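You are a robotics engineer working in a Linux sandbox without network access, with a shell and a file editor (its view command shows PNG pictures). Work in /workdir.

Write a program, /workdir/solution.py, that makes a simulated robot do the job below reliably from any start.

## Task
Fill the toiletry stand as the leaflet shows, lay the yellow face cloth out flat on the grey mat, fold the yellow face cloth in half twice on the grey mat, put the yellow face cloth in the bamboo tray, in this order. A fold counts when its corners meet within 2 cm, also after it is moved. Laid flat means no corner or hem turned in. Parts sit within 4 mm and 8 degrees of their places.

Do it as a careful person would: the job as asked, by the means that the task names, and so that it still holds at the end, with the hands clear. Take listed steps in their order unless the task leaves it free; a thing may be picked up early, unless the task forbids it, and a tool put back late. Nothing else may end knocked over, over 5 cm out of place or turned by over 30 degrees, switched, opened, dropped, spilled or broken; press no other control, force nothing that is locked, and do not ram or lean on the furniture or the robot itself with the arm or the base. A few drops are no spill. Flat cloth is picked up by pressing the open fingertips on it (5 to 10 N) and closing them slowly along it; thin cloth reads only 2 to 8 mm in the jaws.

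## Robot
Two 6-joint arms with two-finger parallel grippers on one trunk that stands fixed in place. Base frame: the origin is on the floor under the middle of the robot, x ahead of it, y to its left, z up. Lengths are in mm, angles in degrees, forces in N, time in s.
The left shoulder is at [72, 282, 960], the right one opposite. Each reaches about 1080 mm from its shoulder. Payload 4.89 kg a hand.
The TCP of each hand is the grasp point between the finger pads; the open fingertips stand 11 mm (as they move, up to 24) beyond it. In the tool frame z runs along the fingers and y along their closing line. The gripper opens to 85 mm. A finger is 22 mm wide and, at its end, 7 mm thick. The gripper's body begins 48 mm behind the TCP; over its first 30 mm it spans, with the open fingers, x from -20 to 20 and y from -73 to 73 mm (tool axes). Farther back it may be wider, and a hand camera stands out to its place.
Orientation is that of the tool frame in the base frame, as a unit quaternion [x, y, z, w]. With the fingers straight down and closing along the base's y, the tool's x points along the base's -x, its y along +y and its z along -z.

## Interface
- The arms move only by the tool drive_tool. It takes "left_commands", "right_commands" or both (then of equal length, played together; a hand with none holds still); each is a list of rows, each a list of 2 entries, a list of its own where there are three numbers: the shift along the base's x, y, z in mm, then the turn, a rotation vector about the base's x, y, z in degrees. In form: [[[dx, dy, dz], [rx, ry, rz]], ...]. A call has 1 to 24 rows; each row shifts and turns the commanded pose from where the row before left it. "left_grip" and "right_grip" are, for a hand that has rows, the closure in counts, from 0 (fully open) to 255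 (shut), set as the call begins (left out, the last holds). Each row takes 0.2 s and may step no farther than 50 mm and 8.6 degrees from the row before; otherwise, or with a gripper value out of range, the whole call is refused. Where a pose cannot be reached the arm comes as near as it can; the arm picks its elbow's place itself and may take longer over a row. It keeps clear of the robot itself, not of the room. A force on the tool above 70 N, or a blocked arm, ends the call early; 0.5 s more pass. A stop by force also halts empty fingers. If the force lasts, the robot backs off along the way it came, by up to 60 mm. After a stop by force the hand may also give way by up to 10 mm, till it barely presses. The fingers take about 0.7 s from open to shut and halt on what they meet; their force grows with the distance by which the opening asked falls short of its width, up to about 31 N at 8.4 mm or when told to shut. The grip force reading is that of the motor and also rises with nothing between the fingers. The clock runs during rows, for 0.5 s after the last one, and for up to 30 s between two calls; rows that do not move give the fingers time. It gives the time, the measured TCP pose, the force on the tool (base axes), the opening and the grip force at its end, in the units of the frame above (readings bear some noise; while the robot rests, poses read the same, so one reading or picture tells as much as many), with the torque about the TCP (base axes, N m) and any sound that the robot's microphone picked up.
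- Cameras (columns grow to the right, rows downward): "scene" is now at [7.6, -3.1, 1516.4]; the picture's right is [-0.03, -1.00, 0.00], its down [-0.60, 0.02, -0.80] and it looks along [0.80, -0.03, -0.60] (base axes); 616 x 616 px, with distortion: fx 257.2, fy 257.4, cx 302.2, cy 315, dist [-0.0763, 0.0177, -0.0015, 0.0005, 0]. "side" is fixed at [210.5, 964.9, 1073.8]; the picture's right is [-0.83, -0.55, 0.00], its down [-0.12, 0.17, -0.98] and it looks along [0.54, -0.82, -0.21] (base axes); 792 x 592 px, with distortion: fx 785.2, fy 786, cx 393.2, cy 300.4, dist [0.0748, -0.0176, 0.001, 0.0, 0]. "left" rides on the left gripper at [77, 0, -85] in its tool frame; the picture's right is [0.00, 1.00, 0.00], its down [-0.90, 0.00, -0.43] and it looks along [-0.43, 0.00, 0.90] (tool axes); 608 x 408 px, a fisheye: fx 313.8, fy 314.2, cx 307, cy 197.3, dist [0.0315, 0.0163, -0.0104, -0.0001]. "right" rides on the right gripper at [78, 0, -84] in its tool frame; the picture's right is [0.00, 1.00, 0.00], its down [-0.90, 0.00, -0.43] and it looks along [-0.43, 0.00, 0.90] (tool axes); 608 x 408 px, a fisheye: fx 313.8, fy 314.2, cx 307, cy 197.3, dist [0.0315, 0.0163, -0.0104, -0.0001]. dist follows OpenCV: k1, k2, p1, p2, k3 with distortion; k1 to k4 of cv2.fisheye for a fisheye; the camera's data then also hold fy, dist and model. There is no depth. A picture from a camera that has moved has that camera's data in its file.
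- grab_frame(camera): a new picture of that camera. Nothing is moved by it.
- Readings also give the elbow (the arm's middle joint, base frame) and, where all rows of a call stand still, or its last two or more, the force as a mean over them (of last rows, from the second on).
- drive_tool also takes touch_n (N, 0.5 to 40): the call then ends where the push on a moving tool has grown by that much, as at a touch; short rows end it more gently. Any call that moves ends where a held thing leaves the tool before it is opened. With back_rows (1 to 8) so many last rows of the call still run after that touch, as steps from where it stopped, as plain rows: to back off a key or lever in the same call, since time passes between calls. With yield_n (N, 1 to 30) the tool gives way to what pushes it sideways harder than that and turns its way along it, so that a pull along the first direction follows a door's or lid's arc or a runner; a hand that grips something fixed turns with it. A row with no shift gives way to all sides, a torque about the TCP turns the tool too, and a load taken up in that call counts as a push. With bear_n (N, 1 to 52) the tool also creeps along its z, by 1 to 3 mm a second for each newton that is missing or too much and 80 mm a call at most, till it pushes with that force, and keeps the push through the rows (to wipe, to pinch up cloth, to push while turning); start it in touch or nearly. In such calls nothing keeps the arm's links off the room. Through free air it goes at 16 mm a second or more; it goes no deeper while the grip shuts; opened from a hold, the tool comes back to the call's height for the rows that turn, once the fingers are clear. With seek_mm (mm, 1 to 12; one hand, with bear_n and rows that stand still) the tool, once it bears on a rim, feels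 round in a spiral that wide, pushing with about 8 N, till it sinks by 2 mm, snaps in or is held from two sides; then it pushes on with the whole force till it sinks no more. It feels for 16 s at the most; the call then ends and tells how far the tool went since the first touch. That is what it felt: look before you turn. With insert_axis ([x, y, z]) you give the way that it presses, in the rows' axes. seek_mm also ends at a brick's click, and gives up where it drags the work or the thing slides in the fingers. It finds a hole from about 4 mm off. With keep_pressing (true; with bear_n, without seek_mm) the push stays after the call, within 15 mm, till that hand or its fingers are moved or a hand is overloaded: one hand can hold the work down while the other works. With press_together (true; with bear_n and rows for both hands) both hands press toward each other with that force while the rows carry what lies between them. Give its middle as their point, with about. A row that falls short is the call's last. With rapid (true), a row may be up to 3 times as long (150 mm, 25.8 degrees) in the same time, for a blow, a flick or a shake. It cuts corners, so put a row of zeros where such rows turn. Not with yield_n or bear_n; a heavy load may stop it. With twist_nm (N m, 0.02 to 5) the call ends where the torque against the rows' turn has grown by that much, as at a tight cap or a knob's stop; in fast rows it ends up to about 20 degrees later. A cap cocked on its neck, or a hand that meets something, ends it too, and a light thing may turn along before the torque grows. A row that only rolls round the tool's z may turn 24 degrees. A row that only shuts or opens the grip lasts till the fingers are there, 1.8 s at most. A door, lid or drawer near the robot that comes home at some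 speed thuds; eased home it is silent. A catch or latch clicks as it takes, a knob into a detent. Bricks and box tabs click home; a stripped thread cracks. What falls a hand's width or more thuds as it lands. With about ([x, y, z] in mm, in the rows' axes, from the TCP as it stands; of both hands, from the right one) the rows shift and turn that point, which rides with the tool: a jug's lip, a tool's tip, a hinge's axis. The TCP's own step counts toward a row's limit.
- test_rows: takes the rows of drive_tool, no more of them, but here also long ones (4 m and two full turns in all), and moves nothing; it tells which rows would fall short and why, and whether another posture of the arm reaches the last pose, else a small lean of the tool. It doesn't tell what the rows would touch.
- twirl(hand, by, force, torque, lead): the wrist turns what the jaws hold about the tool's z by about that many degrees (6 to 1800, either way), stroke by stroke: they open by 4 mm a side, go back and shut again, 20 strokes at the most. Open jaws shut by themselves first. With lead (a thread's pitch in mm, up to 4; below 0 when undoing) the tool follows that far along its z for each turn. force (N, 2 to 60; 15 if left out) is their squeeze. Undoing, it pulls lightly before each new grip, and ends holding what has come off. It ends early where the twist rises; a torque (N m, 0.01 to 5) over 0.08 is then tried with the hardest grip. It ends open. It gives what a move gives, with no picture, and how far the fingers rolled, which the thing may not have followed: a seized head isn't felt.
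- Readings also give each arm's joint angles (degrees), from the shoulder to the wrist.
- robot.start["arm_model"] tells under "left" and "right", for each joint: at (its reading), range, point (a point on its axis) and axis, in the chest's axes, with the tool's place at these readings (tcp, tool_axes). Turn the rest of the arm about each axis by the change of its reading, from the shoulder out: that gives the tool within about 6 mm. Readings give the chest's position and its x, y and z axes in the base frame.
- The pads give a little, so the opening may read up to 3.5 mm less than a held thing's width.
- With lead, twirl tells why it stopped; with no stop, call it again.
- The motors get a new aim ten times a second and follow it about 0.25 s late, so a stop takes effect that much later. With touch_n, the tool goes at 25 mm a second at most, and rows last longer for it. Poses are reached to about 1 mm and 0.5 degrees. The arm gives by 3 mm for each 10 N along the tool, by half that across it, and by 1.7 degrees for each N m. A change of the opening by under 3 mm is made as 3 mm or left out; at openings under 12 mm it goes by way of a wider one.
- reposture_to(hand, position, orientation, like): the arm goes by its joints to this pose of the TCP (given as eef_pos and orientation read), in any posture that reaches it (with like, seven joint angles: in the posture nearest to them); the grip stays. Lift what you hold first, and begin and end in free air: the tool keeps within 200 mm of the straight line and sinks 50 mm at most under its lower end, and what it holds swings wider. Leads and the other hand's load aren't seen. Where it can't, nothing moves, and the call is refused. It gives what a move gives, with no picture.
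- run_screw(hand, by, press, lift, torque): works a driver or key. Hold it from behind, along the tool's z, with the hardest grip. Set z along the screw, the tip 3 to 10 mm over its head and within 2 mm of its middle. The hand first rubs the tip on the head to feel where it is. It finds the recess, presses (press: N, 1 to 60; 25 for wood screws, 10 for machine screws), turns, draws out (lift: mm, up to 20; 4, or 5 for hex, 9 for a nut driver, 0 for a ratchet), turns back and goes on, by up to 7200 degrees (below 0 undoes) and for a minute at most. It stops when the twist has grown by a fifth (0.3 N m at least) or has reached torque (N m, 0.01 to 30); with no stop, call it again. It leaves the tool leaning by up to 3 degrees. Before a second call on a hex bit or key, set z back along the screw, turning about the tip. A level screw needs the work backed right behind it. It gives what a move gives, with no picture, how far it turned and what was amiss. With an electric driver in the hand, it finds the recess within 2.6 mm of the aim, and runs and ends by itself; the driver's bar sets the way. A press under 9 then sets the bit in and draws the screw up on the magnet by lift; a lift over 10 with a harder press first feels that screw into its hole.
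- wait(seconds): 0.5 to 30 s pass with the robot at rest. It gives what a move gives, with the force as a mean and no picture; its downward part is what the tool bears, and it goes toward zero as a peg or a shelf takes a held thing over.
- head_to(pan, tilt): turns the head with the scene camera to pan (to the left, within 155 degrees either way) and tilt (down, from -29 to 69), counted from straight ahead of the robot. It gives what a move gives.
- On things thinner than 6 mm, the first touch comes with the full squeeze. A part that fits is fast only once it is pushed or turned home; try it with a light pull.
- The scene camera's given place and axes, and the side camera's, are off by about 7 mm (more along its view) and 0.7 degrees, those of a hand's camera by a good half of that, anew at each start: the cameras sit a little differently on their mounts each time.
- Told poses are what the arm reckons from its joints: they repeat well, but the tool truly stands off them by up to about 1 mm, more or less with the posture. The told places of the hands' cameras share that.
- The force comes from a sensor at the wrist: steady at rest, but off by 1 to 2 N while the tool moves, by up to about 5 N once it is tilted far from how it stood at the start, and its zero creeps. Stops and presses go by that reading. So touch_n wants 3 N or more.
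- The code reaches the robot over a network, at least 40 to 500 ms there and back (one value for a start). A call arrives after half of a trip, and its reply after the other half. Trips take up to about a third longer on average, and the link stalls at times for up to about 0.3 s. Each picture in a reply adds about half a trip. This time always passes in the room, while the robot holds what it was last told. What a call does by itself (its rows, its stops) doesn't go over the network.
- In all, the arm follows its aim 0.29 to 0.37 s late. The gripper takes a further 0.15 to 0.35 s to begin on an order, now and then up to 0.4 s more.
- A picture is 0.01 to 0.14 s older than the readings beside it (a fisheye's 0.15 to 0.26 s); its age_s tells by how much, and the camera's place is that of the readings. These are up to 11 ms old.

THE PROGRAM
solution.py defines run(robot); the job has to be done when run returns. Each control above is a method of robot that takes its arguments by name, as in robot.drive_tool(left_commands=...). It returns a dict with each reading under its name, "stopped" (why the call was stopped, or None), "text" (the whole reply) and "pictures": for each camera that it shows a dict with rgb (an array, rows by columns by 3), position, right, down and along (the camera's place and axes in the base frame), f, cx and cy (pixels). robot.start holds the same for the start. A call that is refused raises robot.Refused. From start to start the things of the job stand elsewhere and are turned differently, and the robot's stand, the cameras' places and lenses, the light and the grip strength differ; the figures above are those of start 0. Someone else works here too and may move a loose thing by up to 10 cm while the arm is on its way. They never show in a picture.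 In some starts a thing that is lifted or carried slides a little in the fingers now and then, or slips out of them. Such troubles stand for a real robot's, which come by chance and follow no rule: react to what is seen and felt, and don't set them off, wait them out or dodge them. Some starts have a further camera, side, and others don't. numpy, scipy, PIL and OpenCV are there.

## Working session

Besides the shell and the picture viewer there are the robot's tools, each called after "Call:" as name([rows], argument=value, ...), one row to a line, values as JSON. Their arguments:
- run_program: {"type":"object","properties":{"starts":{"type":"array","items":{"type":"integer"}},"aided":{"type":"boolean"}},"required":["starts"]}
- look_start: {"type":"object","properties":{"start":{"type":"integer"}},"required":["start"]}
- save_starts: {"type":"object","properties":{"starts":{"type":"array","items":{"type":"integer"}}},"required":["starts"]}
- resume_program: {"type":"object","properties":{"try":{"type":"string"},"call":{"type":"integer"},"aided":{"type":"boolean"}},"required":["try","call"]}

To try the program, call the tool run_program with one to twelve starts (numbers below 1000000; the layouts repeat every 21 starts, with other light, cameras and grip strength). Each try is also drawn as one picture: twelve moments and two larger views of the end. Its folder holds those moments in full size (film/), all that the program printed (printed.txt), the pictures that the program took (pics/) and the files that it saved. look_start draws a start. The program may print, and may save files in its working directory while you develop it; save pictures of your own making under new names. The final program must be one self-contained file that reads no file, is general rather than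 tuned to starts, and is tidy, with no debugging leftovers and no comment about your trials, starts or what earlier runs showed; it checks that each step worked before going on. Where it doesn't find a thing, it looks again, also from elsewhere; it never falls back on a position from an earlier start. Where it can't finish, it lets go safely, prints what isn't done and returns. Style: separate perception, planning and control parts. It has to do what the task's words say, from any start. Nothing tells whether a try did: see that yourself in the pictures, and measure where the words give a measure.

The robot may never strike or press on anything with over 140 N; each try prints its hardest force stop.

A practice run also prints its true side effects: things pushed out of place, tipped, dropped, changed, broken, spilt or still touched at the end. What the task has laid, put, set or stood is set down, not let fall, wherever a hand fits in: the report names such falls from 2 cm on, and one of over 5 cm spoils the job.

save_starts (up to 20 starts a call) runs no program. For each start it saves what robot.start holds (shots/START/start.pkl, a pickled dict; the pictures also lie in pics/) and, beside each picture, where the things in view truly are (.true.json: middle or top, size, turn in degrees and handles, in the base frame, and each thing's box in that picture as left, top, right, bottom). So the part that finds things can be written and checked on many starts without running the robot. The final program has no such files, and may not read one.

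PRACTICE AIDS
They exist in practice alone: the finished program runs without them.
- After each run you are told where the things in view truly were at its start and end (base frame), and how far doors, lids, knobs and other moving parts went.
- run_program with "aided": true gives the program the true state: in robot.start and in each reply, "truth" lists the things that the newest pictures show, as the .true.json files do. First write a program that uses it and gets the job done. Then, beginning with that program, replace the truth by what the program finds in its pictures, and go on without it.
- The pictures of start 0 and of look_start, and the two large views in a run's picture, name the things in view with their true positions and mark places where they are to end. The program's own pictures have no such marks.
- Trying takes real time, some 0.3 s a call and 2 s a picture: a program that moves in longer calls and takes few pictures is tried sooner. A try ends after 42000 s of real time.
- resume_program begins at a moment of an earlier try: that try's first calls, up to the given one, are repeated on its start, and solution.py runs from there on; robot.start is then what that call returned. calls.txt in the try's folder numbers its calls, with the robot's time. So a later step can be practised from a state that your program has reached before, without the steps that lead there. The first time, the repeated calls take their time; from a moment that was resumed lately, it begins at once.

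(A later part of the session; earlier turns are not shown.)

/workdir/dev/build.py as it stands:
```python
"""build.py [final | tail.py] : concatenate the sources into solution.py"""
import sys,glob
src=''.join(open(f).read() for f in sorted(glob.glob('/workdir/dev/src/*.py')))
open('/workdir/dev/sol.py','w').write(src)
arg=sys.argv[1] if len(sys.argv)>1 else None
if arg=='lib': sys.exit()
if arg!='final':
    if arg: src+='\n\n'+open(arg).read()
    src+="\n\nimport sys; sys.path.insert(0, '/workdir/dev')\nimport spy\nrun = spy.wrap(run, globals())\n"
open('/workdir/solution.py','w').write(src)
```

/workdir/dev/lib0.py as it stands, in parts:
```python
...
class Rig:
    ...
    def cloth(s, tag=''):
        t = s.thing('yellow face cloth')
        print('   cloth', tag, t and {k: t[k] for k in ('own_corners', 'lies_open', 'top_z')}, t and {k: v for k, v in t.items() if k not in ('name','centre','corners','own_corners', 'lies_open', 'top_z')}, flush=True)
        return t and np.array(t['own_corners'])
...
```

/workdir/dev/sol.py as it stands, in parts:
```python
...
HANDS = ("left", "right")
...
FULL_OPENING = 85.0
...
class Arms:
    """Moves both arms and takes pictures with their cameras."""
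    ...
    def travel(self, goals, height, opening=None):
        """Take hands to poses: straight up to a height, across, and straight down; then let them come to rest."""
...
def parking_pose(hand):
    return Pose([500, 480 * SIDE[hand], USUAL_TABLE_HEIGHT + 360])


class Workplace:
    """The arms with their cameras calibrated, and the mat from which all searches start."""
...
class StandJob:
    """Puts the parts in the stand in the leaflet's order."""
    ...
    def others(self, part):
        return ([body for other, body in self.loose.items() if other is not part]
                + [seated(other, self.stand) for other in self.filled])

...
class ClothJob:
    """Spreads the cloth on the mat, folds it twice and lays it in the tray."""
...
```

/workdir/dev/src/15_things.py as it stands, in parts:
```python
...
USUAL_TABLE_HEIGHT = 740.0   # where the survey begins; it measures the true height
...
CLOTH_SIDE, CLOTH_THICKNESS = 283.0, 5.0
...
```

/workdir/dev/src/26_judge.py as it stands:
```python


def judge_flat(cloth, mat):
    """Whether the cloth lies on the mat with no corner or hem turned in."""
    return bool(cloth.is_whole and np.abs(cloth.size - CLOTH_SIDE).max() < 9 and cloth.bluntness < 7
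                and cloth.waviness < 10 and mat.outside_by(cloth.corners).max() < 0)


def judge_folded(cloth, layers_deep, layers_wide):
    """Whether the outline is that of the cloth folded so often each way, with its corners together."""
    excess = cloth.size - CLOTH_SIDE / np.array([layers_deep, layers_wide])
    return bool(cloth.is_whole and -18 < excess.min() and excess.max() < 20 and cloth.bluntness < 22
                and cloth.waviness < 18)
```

```bash
cd /workdir/dev; cat src/40_control.py src/50_job.py src/52_stand.py src/54_cloth.py
```

```text
# ======================================================================================================
# Control
# ======================================================================================================

STILL = [[0, 0, 0], [0, 0, 0]]
LONGEST_CALL, LONGEST_TURN = 24, 7.0


def grip_counts(opening):
    return int(np.clip(round(255 * (1 - opening / FULL_OPENING)), 0, 255))


def rows_along(hand, start, goal, count):
    """The drive rows that take a hand to the goal in so many steps, and the pose where they end."""
    poses = [start] + [within_reach(hand, start.toward(goal, i / count)) for i in range(1, count + 1)]
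    return [[(b.pos - a.pos).tolist(), (b.rotation * a.rotation.inv()).as_rotvec(degrees=True).tolist()]
            for a, b in zip(poses, poses[1:])], poses[-1]


class Arms:
    """Moves both arms and takes pictures with their cameras."""

    def __init__(self, robot):
        self.robot, self.state = robot, robot.start
        self.mount = {hand: np.zeros_like(MOUNT_SPREAD) for hand in HANDS}
        self.white = {hand: np.ones(3) for hand in HANDS}

    def pose(self, hand):
        pos = self.state[hand + "_eef_pos"]
        return Pose.from_reading(pos, self.state[hand + "_orientation"], bearing(outward_from(hand, pos)))

    def opening(self, hand):
        return self.state[hand + "_grip_width"]

    def force(self, hand):
        return np.array(self.state[hand + "_ft_force"])

    def look(self, hand):
        picture = self.robot.grab_frame(camera=hand)["pictures"][hand]
        return View(picture, self.pose(hand), self.opening(hand), self.mount[hand], self.white[hand])

    def _drive(self, rows, openings, options):
        """Send the rows, in several calls if they are many. Gives why they were stopped, or None."""
        grips = {hand + "_grip": grip_counts(opening) for hand, opening in (openings or {}).items()}
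        for first in range(0, len(next(iter(rows.values()))), LONGEST_CALL):
            commands = {hand + "_commands": rows[hand][first:first + LONGEST_CALL] for hand in rows}
            self.state = self.robot.drive_tool(**commands, **grips, **options)
            grips = {}
            if self.state["stopped"]:
                break
        return self.state["stopped"]

    def move(self, ways, openings=None, step=45.0, settle=0, **options):
        """Take hands through their lists of poses, in time with each other.
        Gives why they did not get to the end, or None."""
        rows, last = {hand: [] for hand in ways}, {hand: self.pose(hand) for hand in ways}
        for goals in zip(*ways.values()):
            count = max(int(norm(goal.pos - last[hand].pos) / step) + 1 for hand, goal in zip(ways, goals))
            while True:
                legs = {hand: rows_along(hand, last[hand], goal, count) for hand, goal in zip(ways, goals)}
                turn = max(norm(row[1]) for leg, _ in legs.values() for row in leg)
                if turn <= LONGEST_TURN:
                    break
                count = int(count * turn / LONGEST_TURN) + 1
            for hand, (leg, end) in legs.items():
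                rows[hand] += leg
                last[hand] = end
        stopped = self._drive({hand: rows[hand] + [STILL] * settle for hand in ways}, openings, options)
        if not stopped and any(norm(self.pose(hand).pos - last[hand].pos) > 12 for hand in ways):
            return "fell short"
        return stopped

    def go(self, hand, *poses, opening=None, **options):
        return self.move({hand: poses}, None if opening is None else {hand: opening}, **options)

    def set_opening(self, hands, opening, rows=1, **options):
        return self._drive({hand: [STILL] * rows for hand in hands}, {hand: opening for hand in hands}, options)

    def bear(self, hands, force, rows=3, **options):
        return self._drive({hand: [STILL] * rows for hand in hands}, None, dict(options, bear_n=force))

    def travel(self, goals, height, opening=None):
        """Take hands to poses: straight up to a height, across, and straight down; then let them come to rest."""
        ways = {}
        for hand, goal in goals.items():
            start = self.pose(hand)
            level = height if norm(goal.pos[:2] - start.pos[:2]) > 15 or abs(goal.yaw - start.yaw) > 10 else 0
            ways[hand] = [pose.up(max(0, level - pose.pos[2])) for pose in (start, goal)] + [goal]
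        return self.move(ways, None if opening is None else dict.fromkeys(goals, opening), settle=2)


# ======================================================================================================
# The job
# ======================================================================================================

def parking_pose(hand):
    return Pose([500, 480 * SIDE[hand], USUAL_TABLE_HEIGHT + 360])


class Workplace:
    """The arms with their cameras calibrated, and the mat from which all searches start."""

    def __init__(self, arms):
        self.arms = arms
        self.mat = self._locate_mat()
        views = {hand: self._look_round_mat(hand) for hand in HANDS}
        self.mat, arms.mount = calibrate(views, self.mat)
        arms.white = {hand: table_colour(views[hand], self.mat) for hand in HANDS}
        self.table_z = self.mat.z - MAT_THICKNESS

    def above_mat(self, x, y, height, yaw=0.0, lean=(0.0, 0.0)):
        return Pose(at_height(self.mat.centre + [x, y], self.mat.z + height), yaw, lean)

    def region(self, x, y, size):
        """A piece of the table, counted from the mat's middle."""
        return Rect(self.mat.centre + [x, y], 0.0, np.array(size, float), self.table_z)

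    def _locate_mat(self):
        height = USUAL_TABLE_HEIGHT + 390
        self.arms.travel({"right": parking_pose("right")}, height - 30)
        for x, y in ((660, 60), (660, 220), (660, -100), (560, 60), (760, 60)):
            self.arms.travel({"left": Pose([x, y, height], 0, (6, 0))}, height - 30, FULL_OPENING)
            mat = find_mat(self.arms.look("left"))
            if mat:
                return mat
        raise Trouble("the grey mat is not to be seen")

    def _look_round_mat(self, hand):
        side, views = SIDE[hand], []
        for x, y, height, yaw, lean in ((-110, 10, 375, 0, 6), (-100, 0, 190, 0, 0), (-20, -50, 250, 90, 0),
                                        (-60, 60, 220, -45, 25), (0, 100, 330, -90, 0), (30, 50, 220, -150, 0)):
            pose = self.above_mat(x, side * y, height, side * yaw, lean * heading(side * yaw))
            self.arms.go(hand, pose, opening=FULL_OPENING, settle=2)
            views.append(self.arms.look(hand))
        self.arms.go(hand, self.above_mat(-180, 350 * side, 350), parking_pose(hand))
        return views


class StandJob:
    """Puts the parts in the stand in the leaflet's order."""

    HAND, ATTEMPTS = "left", 6
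    LOOKOUTS = ((-110, 330, 360), (0, 400, 360), (-120, 440, 250), (70, 440, 250), (70, 240, 250), (-120, 240, 250),
                (-110, 10, 375), (-30, 600, 300))

    def __init__(self, place):
        self.place, self.arms = place, place.arms
        self.area = place.region(45, 320, (540, 1000))
        self.safe_height = place.table_z + 170
        self.stand, self.filled, self.loose = None, [], {}

    def run(self):
        self.search(LEAFLET_ORDER, least_lookouts=2)
        for part in LEAFLET_ORDER:
            if not any(self.transfer(part) for _ in range(self.ATTEMPTS)):
                raise Trouble(f"the {part.name} does not get into the stand")
            self.filled.append(part)
            del self.loose[part]
        self.arms.travel({self.HAND: parking_pose(self.HAND)}, self.safe_height)

    def others(self, part):
        return ([body for other, body in self.loose.items() if other is not part]
                + [seated(other, self.stand) for other in self.filled])

    def view_from(self, pose, opening=FULL_OPENING):
        self.arms.travel({self.HAND: pose}, self.safe_height, opening)
        return self.arms.look(self.HAND)

    def search(self, parts, least_lookouts=1):
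        """Look over the table, from as many places as it takes to find the stand and these parts."""
        stand, matches = None, {}
        for count, lookout in enumerate(self.LOOKOUTS, 1):
            view = self.view_from(self.place.above_mat(*lookout))
            stand = stand or find_stand(view, self.area, self.filled)
            for part in parts:
                body, quality = find_part(view, part, self.area)
                if body and quality > matches.get(part, 0):
                    self.loose[part], matches[part] = body, quality
            if stand and len(matches) == len(parts) and count >= least_lookouts:
                self.stand = stand
                return
        raise Trouble("not to be seen: " + ", ".join(["the stand"] * (not stand)
                                                     + [f"the {p.name}" for p in parts if p not in matches]))

    def plan(self, body):
        return plan_transfer(self.HAND, body, seated(body.part, self.stand), self.others(body.part), self.stand)

    def inspect(self, part):
        """Look at a part and its neighbours from above it. Gives the part, or None if it is not there."""
        if part not in self.loose:
            self.search([part])
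        view = self.view_from(self.plan(self.loose[part]).grasp.up(115))
        for other, body in list(self.loose.items()):
            if norm(body.foot - self.loose[part].foot) < 200:
                near = Rect(body.foot[:2], 0.0, np.array([270.0, 270.0]), body.foot[2])
                self.loose[other] = find_part(view, other, near)[0] or (None if other is part else body)
                if self.loose[other] is None:
                    del self.loose[other]
                    return None
        return self.loose[part]

    def transfer(self, part):
        """One attempt to get a part into its place. Says whether it is there."""
        body = self.inspect(part)
        if body is None:
            return False
        transfer = self.plan(body)
        held = self.take(body, transfer)
        if held:
            held = self.carry(held, transfer)
        if held:
            self.insert(held, transfer)
        self.let_go(part)
        if held and self.is_seated(part):
            return True
        self.loose.pop(part, None)
        return False

    def holds(self, part):
        return 2 * min(radius for _, radius in part.profile + part.cap) - 6 < self.arms.opening(self.HAND) < 2 * part.radius + 4

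    def take(self, body, transfer):
        """Grasp the part. Gives it as it then stands between the fingers, or None."""
        view = self.view_from(transfer.grasp.up(60), transfer.opening)
        seen = find_again(view, body, self.others(body.part))
        if seen is None or norm(seen.foot - body.foot) > 8:
            return None
        grasp = transfer.grasp.moved(seen.foot - body.foot)
        if self.arms.go(self.HAND, grasp.up(55), grasp, step=5, touch_n=8, settle=1):
            return None
        self.arms.set_opening([self.HAND], 0)
        return seen if self.holds(body.part) else None

    def move_held(self, body, foot, yaw, **options):
        """Take a held part's foot to a place. Gives the part and why the move was stopped."""
        before = self.arms.pose(self.HAND)
        stopped = self.arms.go(self.HAND, placing_pose(before, body, foot, yaw), **options)
        return body.carried(before, self.arms.pose(self.HAND)), stopped

    def move_and_watch(self, body, foot, yaw):
        """move_held through free air, then look how the part sits. Gives it (None if it is lost) and the view."""
        body, _ = self.move_held(body, foot, yaw, step=22, settle=2)
        view = self.arms.look(self.HAND)
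        return find_in_hand(view, body) if self.holds(body.part) else None, view

    def carry(self, body, transfer):
        """Bring a held part just over its place, and find the stand anew from there. Gives the part, or None."""
        part = body.part
        goal = seated(part, self.stand)
        height = carry_height(body, goal, self.others(part), self.stand)
        for foot, yaw in ((at_height(body.foot, height), transfer.grasp.yaw),
                          (at_height(goal.foot, height), transfer.place_yaw),
                          (goal.foot + UP * (part.sinks + 20), transfer.place_yaw)):
            body, view = self.move_and_watch(body, foot, yaw)
            if body is None:
                return None
        stand, fit = fit_stand(view, self.stand, self.filled, [body], goal.foot[:2])
        self.stand = stand
        return body

    def insert(self, body, transfer):
        """Lower the part into its hole; where it lands on the rim, try a little to the side."""
        part, yaw = body.part, transfer.place_yaw
        seat = seated(part, self.stand).foot
        for offset in tap_offsets():
            goal = seat + at_height(offset, 0)
            for _ in range(2):
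                body, _ = self.move_held(body, goal + UP * (part.sinks + 6), yaw, settle=1)
            body, _ = self.move_held(body, goal - 8 * UP, yaw, step=2.5, touch_n=4)
            if body.foot[2] < seat[2] + max(part.sinks - 6, part.sinks / 2):
                break
            body, _ = self.move_and_watch(body, at_height(body.foot, seat[2] + part.sinks + 20), yaw)
            if body is None:
                return
        if body.foot[2] > seat[2] + 3:
            self.arms.bear([self.HAND], 8, rows=6, yield_n=3)

    def let_go(self, part):
        """Open the fingers a little and rise clear."""
        self.arms.set_opening([self.HAND], max(release_opening(part), self.arms.opening(self.HAND)))
        pose = self.arms.pose(self.HAND)
        self.arms.go(self.HAND, pose.up(40), pose.at(at_height(pose.pos, max(self.safe_height, pose.pos[2] + 40))),
                     step=25, settle=2)

    def is_seated(self, part):
        view = self.arms.look(self.HAND)
        self.stand, _ = fit_stand(view, self.stand, self.filled + [part], (), seated(part, self.stand).foot[:2])
        return find_seated(view, part, self.stand, [body for body in self.others(part) if body.part.hole < part.hole]) is not None


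class ClothJob:
    """Spreads the cloth on the mat, folds it twice and lays it in the tray."""

    ROUNDS, SPREADINGS = 4, 12
    PRESS, EMPTY = 7.0, 1.5

    def __init__(self, place, bodies, stand):
        self.place, self.arms, self.mat = place, place.arms, place.mat
        self.bodies, self.stand, self.tray = bodies, stand, None
        self.safe_height = place.table_z + 170

    @property
    def around(self):
        return Surroundings(self.mat, self.bodies, [self.stand] + walls_of(self.tray))

    def run(self):
        self.locate_tray()
        for _ in range(self.ROUNDS):
            cloth = self.fold(plan_first_fold(self.spread(), self.around), 25)
            if cloth and judge_folded(cloth, 2, 1):
                cloth = self.fold(plan_second_fold(cloth, self.around), 30)
                if cloth and judge_folded(cloth, 2, 2) and self.carry(cloth):
                    return
        raise Trouble("the cloth does not stay folded")

    # Looking

    def view_from(self, hand, pose):
        """A picture from a pose, with the other hand out of the way."""
        aside = self.place.above_mat(-200, 430 * SIDE[OTHER[hand]], 300)
        self.arms.travel({hand: pose, OTHER[hand]: aside}, self.safe_height, FULL_OPENING)
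        return self.arms.look(hand)

    def locate_tray(self):
        for lookout in ((-60, -330, 360), (-120, -300, 300), (-40, -420, 360), (0, -240, 360), (-120, -450, 300)):
            view = self.view_from("right", self.place.above_mat(*lookout))
            self.tray = find_tray(view, self.place.region(0, -350, (700, 700)))
            if self.tray:
                return
        raise Trouble("the tray is not to be seen")

    def over_mat(self):
        return self.place.above_mat(-110, 10, 375, 0, (6, 0))

    def locate_cloth(self, layers=1):
        """The cloth: on the mat, or else wherever it lies."""
        z = self.mat.z + CLOTH_THICKNESS * (layers - 0.4)
        cloth = find_cloth(self.view_from("left", self.over_mat()), z)
        if cloth and cloth.is_whole and self.mat.outside_by(cloth.centre) < 0:
            return cloth
        for lookout in ((40, -330, 330), (-170, -330, 360), (40, -100, 360), (-40, -520, 360), (-170, 100, 360)):
            cloth = cloth or find_cloth(self.view_from("right", self.place.above_mat(*lookout)), z)
        if cloth is None:
            raise Trouble("the cloth is not to be seen")
        for _ in range(3):
            hand = "left" if cloth.centre[1] > 0 else "right"
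            cloth = find_cloth(self.view_from(hand, Pose(at_height(cloth.centre - [70, 0], z + 330))), z) or cloth
            if cloth.is_whole:
                break
        return cloth

    # Handling

    def holding(self, hands):
        return [hand for hand in hands if self.EMPTY < self.arms.opening(hand) < 30]

    def pinch(self, pinch):
        """Press the open fingertips on the cloth and close them along it. Says whether all hold cloth."""
        hands = list(pinch.poses)
        self.arms.travel({hand: pose.up(45) for hand, pose in pinch.poses.items()}, self.safe_height, pinch.opening)
        if self.arms.move({hand: [pose] for hand, pose in pinch.poses.items()}, step=5, touch_n=self.PRESS) == "fell short":
            return False
        for _ in range(4):
            self.arms.bear(hands, self.PRESS)
            if all(self.arms.force(hand)[2] > 0.6 * self.PRESS for hand in hands):
                break
        self.arms.set_opening(hands, pinch.gathered, rows=2, bear_n=self.PRESS)
        self.arms.set_opening(hands, 0)
        self.arms.move({hand: [self.arms.pose(hand).up(14)] for hand in hands}, step=7, settle=1)
        return self.holding(hands) == hands

    def lead(self, ways, step=22):
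        """Move hands that hold the cloth. Says whether they got there and still hold it."""
        return not self.arms.move(ways, step=step, settle=1) and self.holding(ways) == list(ways)

    def release(self, hands, opening=40):
        """Open the fingers and draw them out of the cloth, backward along their length and up."""
        self.arms.set_opening(hands, opening)
        ways = {}
        for hand in hands:
            pose = self.arms.pose(hand)
            back = at_height(-pose.axes[:2, 2], 0)
            ways[hand] = [pose.moved(30 * back).up(25), pose.moved(60 * back).up(120)]
        self.arms.move(ways, step=20)

    def give_up_hold(self):
        """Let go of the cloth; if it hangs from a hand, first lay it on the mat."""
        hands = self.holding(HANDS)
        if any(tips_of(self.arms.pose(hand))[2] > self.mat.z + 70 for hand in hands):
            hand = hands[-1]
            self.release([OTHER[hand]])
            self.arms.travel({OTHER[hand]: parking_pose(OTHER[hand])}, self.safe_height)
            pose = self.arms.pose(hand)
            self.arms.go(hand, pose.at(at_height(pose.pos, self.mat.z + 400)),
                         *(self.place.above_mat(x, 0, height, pose.yaw) for x, height in ((70, 400), (-110, 55))), step=25)
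            self.release([hand])
        else:
            self.release(HANDS)

    # The steps

    def spread(self):
        """Lift and lay the cloth again and again till it lies flat on the mat. Gives it as it then lies."""
        failed = []
        for _ in range(self.SPREADINGS):
            cloth = self.locate_cloth()
            if judge_flat(cloth, self.mat):
                return cloth
            pinch = plan_corner_pair(cloth, self.around, failed)
            if pinch:
                done = self.pinch(pinch) and self.stretch(away=True)
            else:
                tip, pinch = plan_first_tip(cloth, self.around, failed) or (None, None)
                if pinch is None:
                    raise Trouble("the cloth lies where the hands cannot pinch it")
                done = self.pinch(pinch) and self.unfurl(tip)
            failed = [] if done else failed + [tips_of(pose)[:2] for pose in pinch.poses.values()]
            self.give_up_hold()
        raise Trouble("the cloth does not lie flat")

    def stretch(self, away):
        """Let the cloth hang between both hands and lay it on the mat."""
        def poses():
            return {hand: self.arms.pose(hand) for hand in HANDS}

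        if not self.lead(plan_stretching(poses(), self.mat, away)[0], 30):
            return False
        slack = CLOTH_SIDE - 2 * FROM_SIDE + 6 - norm(tips_of(poses()["left"]) - tips_of(poses()["right"]))
        if slack > 0:
            apart = {hand: [pose.moved([0, SIDE[hand] * slack / 2, 0])] for hand, pose in poses().items()}
            self.arms.move(apart, step=1.5, touch_n=3)
        return self.lead(plan_stretching(poses(), self.mat, away)[1], 25)

    def unfurl(self, tip):
        """Draw the cloth out across the mat by one tip; then take it by a second one too, and stretch it."""
        hanging, laying = plan_unfurling(self.arms.pose("right"), tip, self.mat)
        self.arms.travel({"left": self.place.above_mat(-225, 420, 357)}, self.safe_height)
        if not (self.lead({"right": hanging}, 35) and self.lead({"right": laying}, 25)):
            return False
        self.arms.travel({"left": self.over_mat()}, self.safe_height, FULL_OPENING)
        cloth = find_cloth(self.arms.look("left"), self.mat.z + 3)
        pinch = cloth and plan_second_tip(cloth, self.arms.pose("right").pos[:2], self.around)
        return pinch is None or self.pinch(pinch) and self.stretch(away=False)

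    def fold(self, plan, opening):
        """Carry a fold out. Gives the cloth as it then lies, or None."""
        if plan is None:
            return None
        pinch, ways = plan
        if not (self.pinch(pinch) and self.lead(ways, 20)):
            self.give_up_hold()
            return None
        self.release(list(ways), opening)
        return self.locate_cloth(layers=4 if len(ways) == 1 else 2)

    def carry(self, cloth):
        """Take the folded cloth to the tray. Says whether it lies in there, still folded."""
        self.locate_tray()
        plan = plan_carry(cloth, self.tray, self.around)
        if plan is None:
            return False
        pinch, lifting, laying = plan
        if not (self.pinch(pinch) and self.lead(lifting, 20) and self.lead(laying, 16)):
            self.give_up_hold()
            return False
        self.release(["right"])
        view = self.view_from("right", Pose(at_height(self.tray.centre - [50, 0], self.tray.z + 185)))
        cloth = find_cloth(view, self.tray.z - 5)
        return bool(cloth and judge_folded(cloth, 2, 2) and self.tray.outside_by(cloth.outline).max() < 0)
```

```bash
cd /workdir/dev; cat spy.py tail_stand.py tail_cloth.py tail_x.py cv.py; cat draw.py | head -60
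```

```text
"""Development only: logs calls, saves views with the truth."""
import sys,pickle,time,functools,traceback,os
import numpy as np
np.set_printoptions(precision=1,suppress=True,linewidth=200)
CUR=None
def where(skip=('_drive','drive_tool','grab_frame','move','go','look','set_opening','bear','traced','align','call','travel','view_from','move_held')):
    f=sys._getframe(2)
    while f and (f.f_code.co_name in skip or f.f_code.co_name.startswith('<')): f=f.f_back
    return f.f_code.co_name if f else '?'
class Spy:
    def __init__(s,robot,G):
        s.r=robot; s.G=G; s.start=robot.start; s.Refused=robot.Refused; s.n=0; s.state=robot.start; s.truth={}; s.note(robot.start); s.arms=None
    def note(s,o):
        for t in o.get('truth') or []:
            if 'centre' in t or t['name']=='grey mat':
                old=s.truth.get(t['name']); s.truth[t['name']]=t
                if old and 'centre' in t and 'cloth' not in t['name'] and (np.linalg.norm(np.array(old['centre'])-t['centre'])>2.5 or abs(old.get('tilt',0)-t.get('tilt',0))>2):
                    print('      T',t['name'],t['centre'],'tilt',t.get('tilt'))
                if 'cloth' in t['name'] and (not old or np.abs(np.array(old['own_corners'])-t['own_corners']).max()>1.5):
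                    print('      C',np.array(t['own_corners']).astype(int).tolist(),t['lies_open'],int(t['top_z']))
    def call(s,name,kw):
        t=time.time(); o=getattr(s.r,name)(**kw); s.n+=1; s.state=o
        txt=f"[{s.n}] {where()} t={o['t']:.0f}"
        for h in ('left','right'):
            if h+'_commands' in kw or kw.get('hand')==h:
                P=s.G['Pose'].from_reading(o[h+'_eef_pos'],o[h+'_orientation'],0)
                txt+=f" {h[0].upper()}{P.pos} y{P.yaw:.0f} l{P.lean.round().astype(int)} F{np.array(o[h+'_ft_force']).round().astype(int)} w{o[h+'_grip_width']} g{o[h+'_gripper_force']:.0f}"
        txt+=''.join(f' {k}={v}' for k,v in kw.items() if 'commands' not in k and 'grip' not in k)
        if o.get('stopped'): txt+=' STOP '+o['stopped'].replace('stopped in ','').replace('the force on the tool changed by as much as was asked','touch').split(';')[0][:90]
        if o.get('sound'): txt+=' SOUND '+str(o['sound'])[:60]
        if 'seek_mm' in kw or os.environ.get('FULL'): txt+=' TEXT '+o['text'][:300].replace('\n',' | ')
        print(txt); s.note(o); return o
    def drive_tool(s,**kw): return s.call('drive_tool',kw)
    def wait(s,**kw): return s.call('wait',kw)
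    def reposture_to(s,**kw): return s.call('reposture_to',kw)
    def test_rows(s,**kw): s.n+=1; return s.r.test_rows(**kw)
    def grab_frame(s,camera):
        o=s.r.grab_frame(camera=camera); s.n+=1; w=where(); s.note(o)
        if camera in('left','right'):
            d=dict(picture=o['pictures'][camera],hand=camera,pos=s.state[camera+'_eef_pos'],quat=s.state[camera+'_orientation'],opening=s.state[camera+'_grip_width'],truth=o.get('truth'),known=dict(s.truth))
            if s.arms: d.update(mount=s.arms.mount[camera],white=s.arms.white[camera])
            pickle.dump(d,open(f'v{s.n:03d}_{w}.pkl','wb'))
        print(f'[{s.n}] look {camera} {w}')
        return o
def short(v):
    if isinstance(v,np.ndarray): return str(v) if v.size<13 else f'<{v.shape}>'
    if isinstance(v,(float,np.floating)): return f'{v:.2f}'
    if isinstance(v,(list,tuple)): return '('+', '.join(short(x) for x in v[:8])+')'
    if isinstance(v,dict): return '{'+', '.join(f'{short(k)}:{short(x)}' for k,x in v.items())+'}'
    n=type(v).__name__
    if n=='Pose': return f'Pose({v.pos} y{v.yaw:.0f} l{v.lean.round()})'
    if n=='Part': return v.name
    if n=='Tip': return f'Tip({v.pos} a{v.angle:.0f} f{v.flaw:.1f})'
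    if n=='Cloth': return f'Cloth({v.size} b{v.bluntness:.1f} w{v.waviness:.1f} whole={v.is_whole} {v.corners.round().astype(int).tolist()})' if v.bluntness<30 else f'Cloth(at {v.centre} whole={v.is_whole})'
    if hasattr(v,'__dataclass_fields__'): return n+'('+', '.join(short(getattr(v,k)) for k in v.__dataclass_fields__)+')'
    return str(v)
def wrap(run,G):
    def wrapped(robot):
        global CUR
        out=sys.stdout; sys.stdout=open('log.txt','w',buffering=1)
        CUR=s=Spy(robot,G)
        init=G['Arms'].__init__
        def init2(a,*x,**k): init(a,*x,**k); s.arms=a
        G['Arms'].__init__=init2
        def trace(f,name):
            @functools.wraps(f)
            def traced(*a,**k):
                t=time.process_time(); r=f(*a,**k); dt=time.process_time()-t
                print(f'   > {name} {short(r)[:330]}'+(f' ({dt:.1f}s)' if dt>.5 else '')); return r
            return traced
        for name,f in list(G.items()):
            if callable(f) and name.startswith(('find_','plan_','calibrate','fit_stand','judge_')) and name not in('find_part','plan_tip_pinch'): G[name]=trace(f,name)
        try: run(s)
        except BaseException: traceback.print_exc(file=sys.stdout); print('CRASH',file=out)
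        print('END'); sys.stdout=out
    return wrapped
def load(f,S):
    d=pickle.load(open(f,'rb'))
    v=S.View(d['picture'],S.Pose.from_reading(d['pos'],d['quat'],0),d['opening'],np.r_[d.get('mount',np.zeros(6)),0,0][:8],d.get('white',np.ones(3)))
    v.truth={t['name']:t for t in d['truth'] or [] if 'centre' in t or t['name']=='grey mat'}; v.known=d['known']; v.hand=d['hand']; v.file=f
    return v
def variant():
    import fcntl
    with open('/workdir/dev/queue.txt','r+') as f:
        fcntl.flock(f,fcntl.LOCK_EX); L=f.read().splitlines(); f.seek(0); f.truncate(); f.write('\n'.join(L[1:]))
    v=eval('dict('+L[0]+')'); print('VARIANT',v); return v
def resumed(G,robot,run):
    """a ClothJob with the calibration of an earlier run"""
    import glob
    D=[pickle.load(open(f,'rb')) for f in sorted(glob.glob(f'/workdir/runs/{run}/v*.pkl'))[13:20]]
    arms=G['Arms'](robot)
    for d in D: arms.mount[d['hand']]=d['mount']; arms.white[d['hand']]=d['white']
    K=D[-1]['known']; Rect=G['Rect']; p=G['Workplace'].__new__(G['Workplace']); p.arms=arms; p.table_z=740.
    p.mat=Rect(np.array(K['grey mat']['top'][:2]),0.,np.array([348.,358.]),743.)
    t=K['toiletry stand']; st=Rect(np.array(t['centre'][:2]),t['yaw']+90,G['STAND_SIZE'],762.)
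    j=G['ClothJob'](p,[G['seated'](q,st) for q in G['LEAFLET_ORDER']],st)
    t=K['bamboo tray']; j.tray=Rect(np.array(t['centre'][:2]),t['yaw']+90,G['TRAY_SIZE'],766.)
    return j
def run(robot):
    place = Workplace(Arms(robot))
    StandJob(place).run()
    print('DONE')
def run(robot):
    place = Workplace(Arms(robot))
    job = StandJob(place); job.search([])
    cj = ClothJob(place, [seated(p, job.stand) for p in LEAFLET_ORDER], job.stand); cj.ROUNDS=1; cj.SPREADINGS=6
    cj.run()
    print('DONE')
def run(robot):
    j=spy.resumed(globals(),robot,'023_start20'); V=spy.variant(); a=j.arms; m=j.mat
    Y={h:tips_of(a.pose(h))[1] for h in HANDS}
    def way(st): return {h:[tips_at(h,[m.centre[0]+x,Y[h]],m.z+z,90,(l,0)) for x,z,l in st] for h in HANDS}
    j.lead(way([(-202,244,0),(-132,224,0),(48,64,0),(98,max(19,V['h']+5),V['l']),(113,V['h'],V['l'])]),25)
    a.move(way([(113+V['dx'],V['h'],V['l'])]),dict.fromkeys(HANDS,V['op']),step=max(1,V['dx']/5),settle=1)
    if V.get('stroke'):
        a.bear(HANDS,3); a.move({h:[a.pose(h).moved([V['stroke'],0,0])] for h in HANDS},step=5,bear_n=3)
    a.move({h:[a.pose(h).moved([V.get('out',0),0,25]),a.pose(h).moved([V.get('out',0),0,120])] for h in HANDS},step=20)
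    j.locate_cloth()
"""cv.py cols scale pattern... : top views of the cloth pictures"""
import sys,glob,cv2,numpy as np,sol as S,spy
from mont import mont
def top(v,half=230,c=None,z=747,res=1.):
    t=v.known.get('yellow face cloth'); m=v.known['grey mat']['top']
    c=np.array(m[:2]) if c is None else c
    g=np.arange(half,-half,-res); Y,X=np.meshgrid(c[1]+g,c[0]+g)
    uv=v.project(np.dstack([X,Y,X*0+z])).astype(np.float32)
    im=cv2.remap(cv2.cvtColor(v.picture['rgb'],cv2.COLOR_RGB2BGR),uv,None,cv2.INTER_CUBIC)
    if t:
        for i,p in enumerate(t['own_corners']):
            u=(int((c[1]+half-p[1])/res),int((c[0]+half-p[0])/res)); cv2.circle(im,u,3,(255,0,0),1); cv2.putText(im,str(i),(u[0]+4,u[1]-4),0,.5,(255,0,0),1)
    cv2.putText(im,v.file.split('_start')[1][:-4][:14]+f" {t['lies_open'] if t else ''}",(5,20),0,.6,(0,0,255),2)
    return im
if __name__=='__main__':
    ims=[]
    for pat in sys.argv[3:]:
        for f in sorted(glob.glob('/workdir/runs/'+pat)):
            v=spy.load(f,S)
            if v.hand=='left' and v.known['yellow face cloth']['centre'][0]<930: ims.append(top(v))
    mont(ims,int(sys.argv[1]),float(sys.argv[2]))
import cv2,numpy as np,sol as S
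def pic(v,bodies=(),polys=(),txt=None,clear=False):
    im=cv2.cvtColor(v.picture['rgb'],cv2.COLOR_RGB2BGR).copy()
    if clear: im[v.clear<.5]//=2
    for k,b in enumerate(bodies):
        if b is None: continue
        for s in b.solids: cv2.polylines(im,[(cv2.convexHull(v.project(s).astype(np.float32))*16).astype(np.int32)],True,[(0,0,255),(0,255,0),(255,0,255)][k%3],1,cv2.LINE_AA,4)
    for p in polys: cv2.polylines(im,[(v.project(p)*16).astype(np.int32)],True,(255,255,0),1,cv2.LINE_AA,4)
    cv2.putText(im,txt or v.file.split('_start')[-1][:-4],(5,18),0,.55,(0,0,255),2)
    return im
```

```bash
cd /workdir/dev; cat > src/60_run.py <<'EOF'


def withdraw(arms):
    """Take both hands up and back, clear of everything."""
    arms.travel({hand: parking_pose(hand) for hand in HANDS}, USUAL_TABLE_HEIGHT + 200, FULL_OPENING)


def run(robot):
    arms = Arms(robot)
    place = Workplace(arms)
    stand_job = StandJob(place)
    stand_job.run()
    ClothJob(place, stand_job.others(None), stand_job.stand).run()
    withdraw(arms)
    print("Done: the stand is filled, and the folded cloth is in the tray.")
EOF
python3 - <<'EOF'
import re
p='/workdir/dev/src/26_judge.py'
s=open(p).read()
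s=s.replace("np.abs(cloth.size - CLOTH_SIDE).max() < 9 and cloth.bluntness < 7","np.abs(cloth.size - CLOTH_SIDE).max() < 11 and cloth.bluntness < 9")
open(p,'w').write(s)
EOF
cat tail_cloth.py; python3 build.py tail_cloth.py; ls ../runs | tail -5; cat ../start0/pics/000_scene.true.json 2>/dev/null | head -c 1500; ls ../start0/pics
```

```text
def run(robot):
    place = Workplace(Arms(robot))
    job = StandJob(place); job.search([])
    cj = ClothJob(place, [seated(p, job.stand) for p in LEAFLET_ORDER], job.stand); cj.ROUNDS=1; cj.SPREADINGS=6
    cj.run()
    print('DONE')
023_start3
023_start5
024_start20
025_start20
026_start20
000_left.json
000_left.png
000_right.json
000_right.png
000_scene.json
000_scene.png
000_side.json
000_side.png
```

View /workdir/start0/pics/000_scene.png

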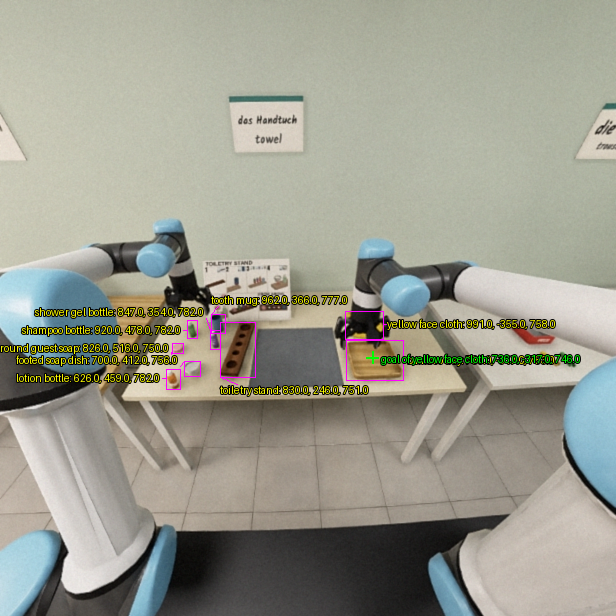

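Call:
run_program(starts=[0,3,5,10,13,20], aided=true)

```text
start 0: the program ran to its end; ended at 345 s after 134 calls; force stops 0; side effects: none; picture: runs/027_start0/film.png
truly, at the start (base frame, mm): toiletry stand middle [830.0, 246.0, 751.0], turned -95.0 degrees; footed soap dish middle [700.0, 412.0, 756.0], turned -83.0 degrees; shampoo bottle middle [920.0, 478.0, 782.0], turned 65.0 degrees; shower gel bottle middle [847.0, 354.0, 782.0], turned -103.0 degrees; lotion bottle middle [626.0, 459.0, 782.0], turned -79.0 degrees; tooth mug middle [962.0, 366.0, 777.0], turned 63.0 degrees; round guest soap middle [826.0, 516.0, 750.0], turned 36.0 degrees; yellow face cloth middle [991.0, -355.0, 758.0], its own corners [[1059.0, -271.0, 743.0], [1026.0, -414.0, 743.0], [986.0, -458.0, 743.0], [886.0, -264.0, 748.0]], 35% lying open; grey mat top [785.0, 0.0, 743.0], turned -90.0 degrees; bamboo tray top [736.0, -317.0, 746.0], turned -89.0 degrees; bamboo tray middle [736.0, -317.0, 753.0], turned -89.0 degrees
truly, at the end (base frame, mm): toiletry stand middle [830.0, 246.0, 751.0], turned -95.0 degrees; footed soap dish middle [700.0, 412.0, 756.0], turned -83.0 degrees; shampoo bottle middle [920.0, 478.0, 782.0], turned 65.0 degrees; shower gel bottle middle [847.0, 354.0, 782.0], turned -103.0 degrees; lotion bottle middle [626.0, 459.0, 782.0], turned -79.0 degrees; tooth mug middle [962.0, 366.0, 777.0], turned 63.0 degrees; round guest soap middle [826.0, 516.0, 750.0], turned 36.0 degrees; yellow face cloth middle [738.0, -308.0, 759.0], its own corners [[670.0, -384.0, 749.0], [667.0, -374.0, 762.0], [663.0, -325.0, 749.0], [680.0, -373.0, 749.0]], 28% lying open; grey mat top [785.0, 0.0, 743.0], turned -90.0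 degrees; bamboo tray top [736.0, -317.0, 746.0], turned -89.0 degrees; bamboo tray middle [736.0, -317.0, 753.0], turned -89.0 degrees
CRASH

start 3: the program ran to its end; ended at 318 s after 120 calls; force stops 0; side effects: none; picture: runs/027_start3/film.png
truly, at the start (base frame, mm): toiletry stand middle [830.0, 259.0, 751.0], turned -92.0 degrees; footed soap dish middle [657.0, 424.0, 756.0], turned 131.0 degrees; shampoo bottle middle [660.0, 340.0, 782.0], turned -54.0 degrees; shower gel bottle middle [830.0, 439.0, 782.0], turned 71.0 degrees; lotion bottle middle [957.0, 442.0, 782.0], turned 173.0 degrees; tooth mug middle [756.0, 391.0, 777.0], turned -58.0 degrees; round guest soap middle [765.0, 519.0, 750.0], turned -3.0 degrees; yellow face cloth middle [962.0, -360.0, 758.0], its own corners [[1036.0, -285.0, 743.0], [993.0, -421.0, 745.0], [951.0, -462.0, 743.0], [859.0, -260.0, 748.0]], 36% lying open; grey mat top [785.0, 0.0, 743.0], turned -90.0 degrees; bamboo tray top [733.0, -317.0, 746.0], turned -84.0 degrees; bamboo tray middle [733.0, -317.0, 753.0], turned -84.0 degrees
truly, at the end (base frame, mm): toiletry stand middle [830.0, 259.0, 751.0], turned -92.0 degrees; footed soap dish middle [657.0, 424.0, 756.0], turned 131.0 degrees; shampoo bottle middle [660.0, 340.0, 782.0], turned -54.0 degrees; shower gel bottle middle [830.0, 439.0, 782.0], turned 71.0 degrees; lotion bottle middle [957.0, 442.0, 782.0], turned 173.0 degrees; tooth mug middle [756.0, 391.0, 777.0], turned -58.0 degrees; round guest soap middle [765.0, 519.0, 750.0], turned -3.0 degrees; yellow face cloth middle [735.0, -308.0, 758.0], its own corners [[686.0, -377.0, 772.0], [682.0, -390.0, 757.0], [674.0, -378.0, 756.0], [675.0, -369.0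, 750.0]], 28% lying open; grey mat top [785.0, 0.0, 743.0], turned -90.0 degrees; bamboo tray top [733.0, -317.0, 746.0], turned -84.0 degrees; bamboo tray middle [733.0, -317.0, 753.0], turned -84.0 degrees

start 5: the program ran to its end; ended at 301 s after 122 calls; force stops 0; side effects: none; picture: runs/027_start5/film.png
truly, at the start (base frame, mm): toiletry stand middle [798.0, 211.0, 751.0], turned -89.0 degrees; footed soap dish middle [642.0, 312.0, 756.0], turned -130.0 degrees; shampoo bottle middle [808.0, 333.0, 782.0], turned 121.0 degrees; shower gel bottle middle [888.0, 358.0, 782.0], turned -159.0 degrees; lotion bottle middle [759.0, 449.0, 782.0], turned -153.0 degrees; tooth mug middle [738.0, 301.0, 777.0], turned -23.0 degrees; round guest soap middle [690.0, 407.0, 750.0], turned -71.0 degrees; yellow face cloth middle [1001.0, -354.0, 757.0], its own corners [[1084.0, -278.0, 743.0], [1029.0, -418.0, 743.0], [979.0, -457.0, 743.0], [920.0, -240.0, 747.0]], 36% lying open; grey mat top [785.0, -50.0, 743.0], turned -90.0 degrees; bamboo tray top [724.0, -410.0, 746.0], turned -85.0 degrees; bamboo tray middle [724.0, -410.0, 753.0], turned -85.0 degrees
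truly, at the end (base frame, mm): toiletry stand middle [798.0, 211.0, 751.0], turned -89.0 degrees; footed soap dish middle [642.0, 312.0, 756.0], turned -130.0 degrees; shampoo bottle middle [808.0, 333.0, 782.0], turned 121.0 degrees; shower gel bottle middle [888.0, 358.0, 782.0], turned -159.0 degrees; lotion bottle middle [759.0, 449.0, 782.0], turned -153.0 degrees; tooth mug middle [738.0, 301.0, 777.0], turned -23.0 degrees; round guest soap middle [690.0, 407.0, 750.0], turned -71.0 degrees; yellow face cloth middle [725.0, -408.0, 757.0], its own corners [[674.0, -470.0, 779.0], [668.0, -485.0, 756.0], [658.0, -478.0, 754.0], [659.0, -465.0, 749.0]], 28% lying open; grey mat top [785.0, -50.0, 743.0], turned -90.0 degrees; bamboo tray top [724.0, -410.0, 746.0], turned -85.0 degrees; bamboo tray middle [724.0, -410.0, 753.0], turned -85.0 degrees

start 10: the program ran to its end; ended at 283 s after 117 calls; force stops 0; side effects: none; picture: runs/027_start10/film.png
truly, at the start (base frame, mm): toiletry stand middle [834.0, 301.0, 751.0], turned -88.0 degrees; footed soap dish middle [617.0, 399.0, 756.0], turned 17.0 degrees; shampoo bottle middle [825.0, 409.0, 782.0], turned 129.0 degrees; shower gel bottle middle [736.0, 623.0, 782.0], turned 5.0 degrees; lotion bottle middle [884.0, 529.0, 782.0], turned -26.0 degrees; tooth mug middle [942.0, 435.0, 777.0], turned -64.0 degrees; round guest soap middle [640.0, 488.0, 750.0], turned -126.0 degrees; yellow face cloth middle [1009.0, -288.0, 760.0], its own corners [[1074.0, -199.0, 743.0], [1060.0, -339.0, 743.0], [1027.0, -392.0, 743.0], [892.0, -208.0, 748.0]], 35% lying open; grey mat top [785.0, 50.0, 743.0], turned -90.0 degrees; bamboo tray top [715.0, -251.0, 746.0], turned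 -94.0 degrees; bamboo tray middle [715.0, -251.0, 753.0], turned -94.0 degrees
truly, at the end (base frame, mm): toiletry stand middle [834.0, 301.0, 751.0], turned -88.0 degrees; footed soap dish middle [617.0, 399.0, 756.0], turned 17.0 degrees; shampoo bottle middle [825.0, 409.0, 782.0], turned 129.0 degrees; shower gel bottle middle [736.0, 623.0, 782.0], turned 5.0 degrees; lotion bottle middle [884.0, 529.0, 782.0], turned -26.0 degrees; tooth mug middle [942.0, 435.0, 777.0], turned -64.0 degrees; round guest soap middle [640.0, 488.0, 750.0], turned -126.0 degrees; yellow face cloth middle [719.0, -243.0, 759.0], its own corners [[660.0, -298.0, 783.0], [652.0, -310.0, 770.0], [649.0, -296.0, 769.0], [662.0, -291.0, 761.0]], 27% lying open; grey mat top [785.0, 50.0, 743.0], turned -90.0 degrees; bamboo tray top [715.0, -251.0, 746.0], turned -94.0 degrees; bamboo tray middle [715.0, -251.0, 753.0], turned -94.0 degrees

start 13: the program ran to its end; ended at 278 s after 121 calls; force stops 0; side effects: none; picture: runs/027_start13/film.png
truly, at the start (base frame, mm): toiletry stand middle [792.0, 290.0, 751.0], turned -90.0 degrees; footed soap dish middle [688.0, 591.0, 756.0], turned 78.0 degrees; shampoo bottle middle [865.0, 470.0, 782.0], turned 87.0 degrees; shower gel bottle middle [760.0, 409.0, 782.0], turned 111.0 degrees; lotion bottle middle [802.0, 493.0, 782.0], turned -149.0 degrees; tooth mug middle [835.0, 572.0, 777.0], turned -87.0 degrees; round guest soap middle [947.0, 445.0, 750.0], turned 18.0 degrees; yellow face cloth middle [988.0, -304.0, 759.0], its own corners [[1043.0, -212.0, 743.0], [1039.0, -354.0, 743.0], [1006.0, -409.0, 743.0], [867.0, -231.0, 748.0]], 36% lying open; grey mat top [785.0, 50.0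, 743.0], turned -90.0 degrees; bamboo tray top [715.0, -256.0, 746.0], turned -88.0 degrees; bamboo tray middle [715.0, -256.0, 753.0], turned -88.0 degrees
truly, at the end (base frame, mm): toiletry stand middle [792.0, 290.0, 751.0], turned -90.0 degrees; footed soap dish middle [688.0, 591.0, 756.0], turned 78.0 degrees; shampoo bottle middle [865.0, 470.0, 782.0], turned 87.0 degrees; shower gel bottle middle [760.0, 409.0, 782.0], turned 111.0 degrees; lotion bottle middle [802.0, 493.0, 782.0], turned -149.0 degrees; tooth mug middle [835.0, 572.0, 777.0], turned -87.0 degrees; round guest soap middle [947.0, 445.0, 750.0], turned 18.0 degrees; yellow face cloth middle [721.0, -252.0, 758.0], its own corners [[670.0, -317.0, 775.0], [659.0, -327.0, 758.0], [656.0, -321.0, 754.0], [660.0, -311.0, 749.0]], 27% lying open; grey mat top [785.0, 50.0, 743.0], turned -90.0 degrees; bamboo tray top [715.0, -257.0, 746.0], turned -88.0 degrees; bamboo tray middle [715.0, -257.0, 753.0], turned -88.0 degrees

start 20: the program ran to its end; ended at 307 s after 120 calls; force stops 0; side effects: none; picture: runs/027_start20/film.png
truly, at the start (base frame, mm): toiletry stand middle [804.0, 148.0, 751.0], turned -90.0 degrees; footed soap dish middle [974.0, 314.0, 756.0], turned -1.0 degrees; shampoo bottle middle [791.0, 327.0, 782.0], turned 156.0 degrees; shower gel bottle middle [907.0, 258.0, 782.0], turned -115.0 degrees; lotion bottle middle [848.0, 446.0, 782.0], turned -177.0 degrees; tooth mug middle [657.0, 257.0, 777.0], turned -37.0 degrees; round guest soap middle [671.0, 398.0, 750.0], turned 36.0 degrees; yellow face cloth middle [1030.0, -380.0, 758.0], its own corners [[1092.0, -291.0, 743.0], [1073.0, -434.0, 743.0], [1035.0, -485.0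, 743.0], [912.0, -300.0, 748.0]], 34% lying open; grey mat top [785.0, -100.0, 743.0], turned -90.0 degrees; bamboo tray top [716.0, -413.0, 746.0], turned -97.0 degrees; bamboo tray middle [716.0, -413.0, 753.0], turned -97.0 degrees
truly, at the end (base frame, mm): toiletry stand middle [804.0, 148.0, 751.0], turned -90.0 degrees; footed soap dish middle [974.0, 314.0, 756.0], turned -1.0 degrees; shampoo bottle middle [791.0, 327.0, 782.0], turned 156.0 degrees; shower gel bottle middle [907.0, 258.0, 782.0], turned -115.0 degrees; lotion bottle middle [848.0, 446.0, 782.0], turned -177.0 degrees; tooth mug middle [657.0, 257.0, 777.0], turned -37.0 degrees; round guest soap middle [671.0, 398.0, 750.0], turned 36.0 degrees; yellow face cloth middle [727.0, -408.0, 759.0], its own corners [[662.0, -464.0, 771.0], [653.0, -470.0, 758.0], [649.0, -452.0, 753.0], [668.0, -451.0, 751.0]], 27% lying open; grey mat top [785.0, -100.0, 743.0], turned -90.0 degrees; bamboo tray top [716.0, -413.0, 746.0], turned -97.0 degrees; bamboo tray middle [716.0, -413.0, 753.0], turned -97.0 degrees
```

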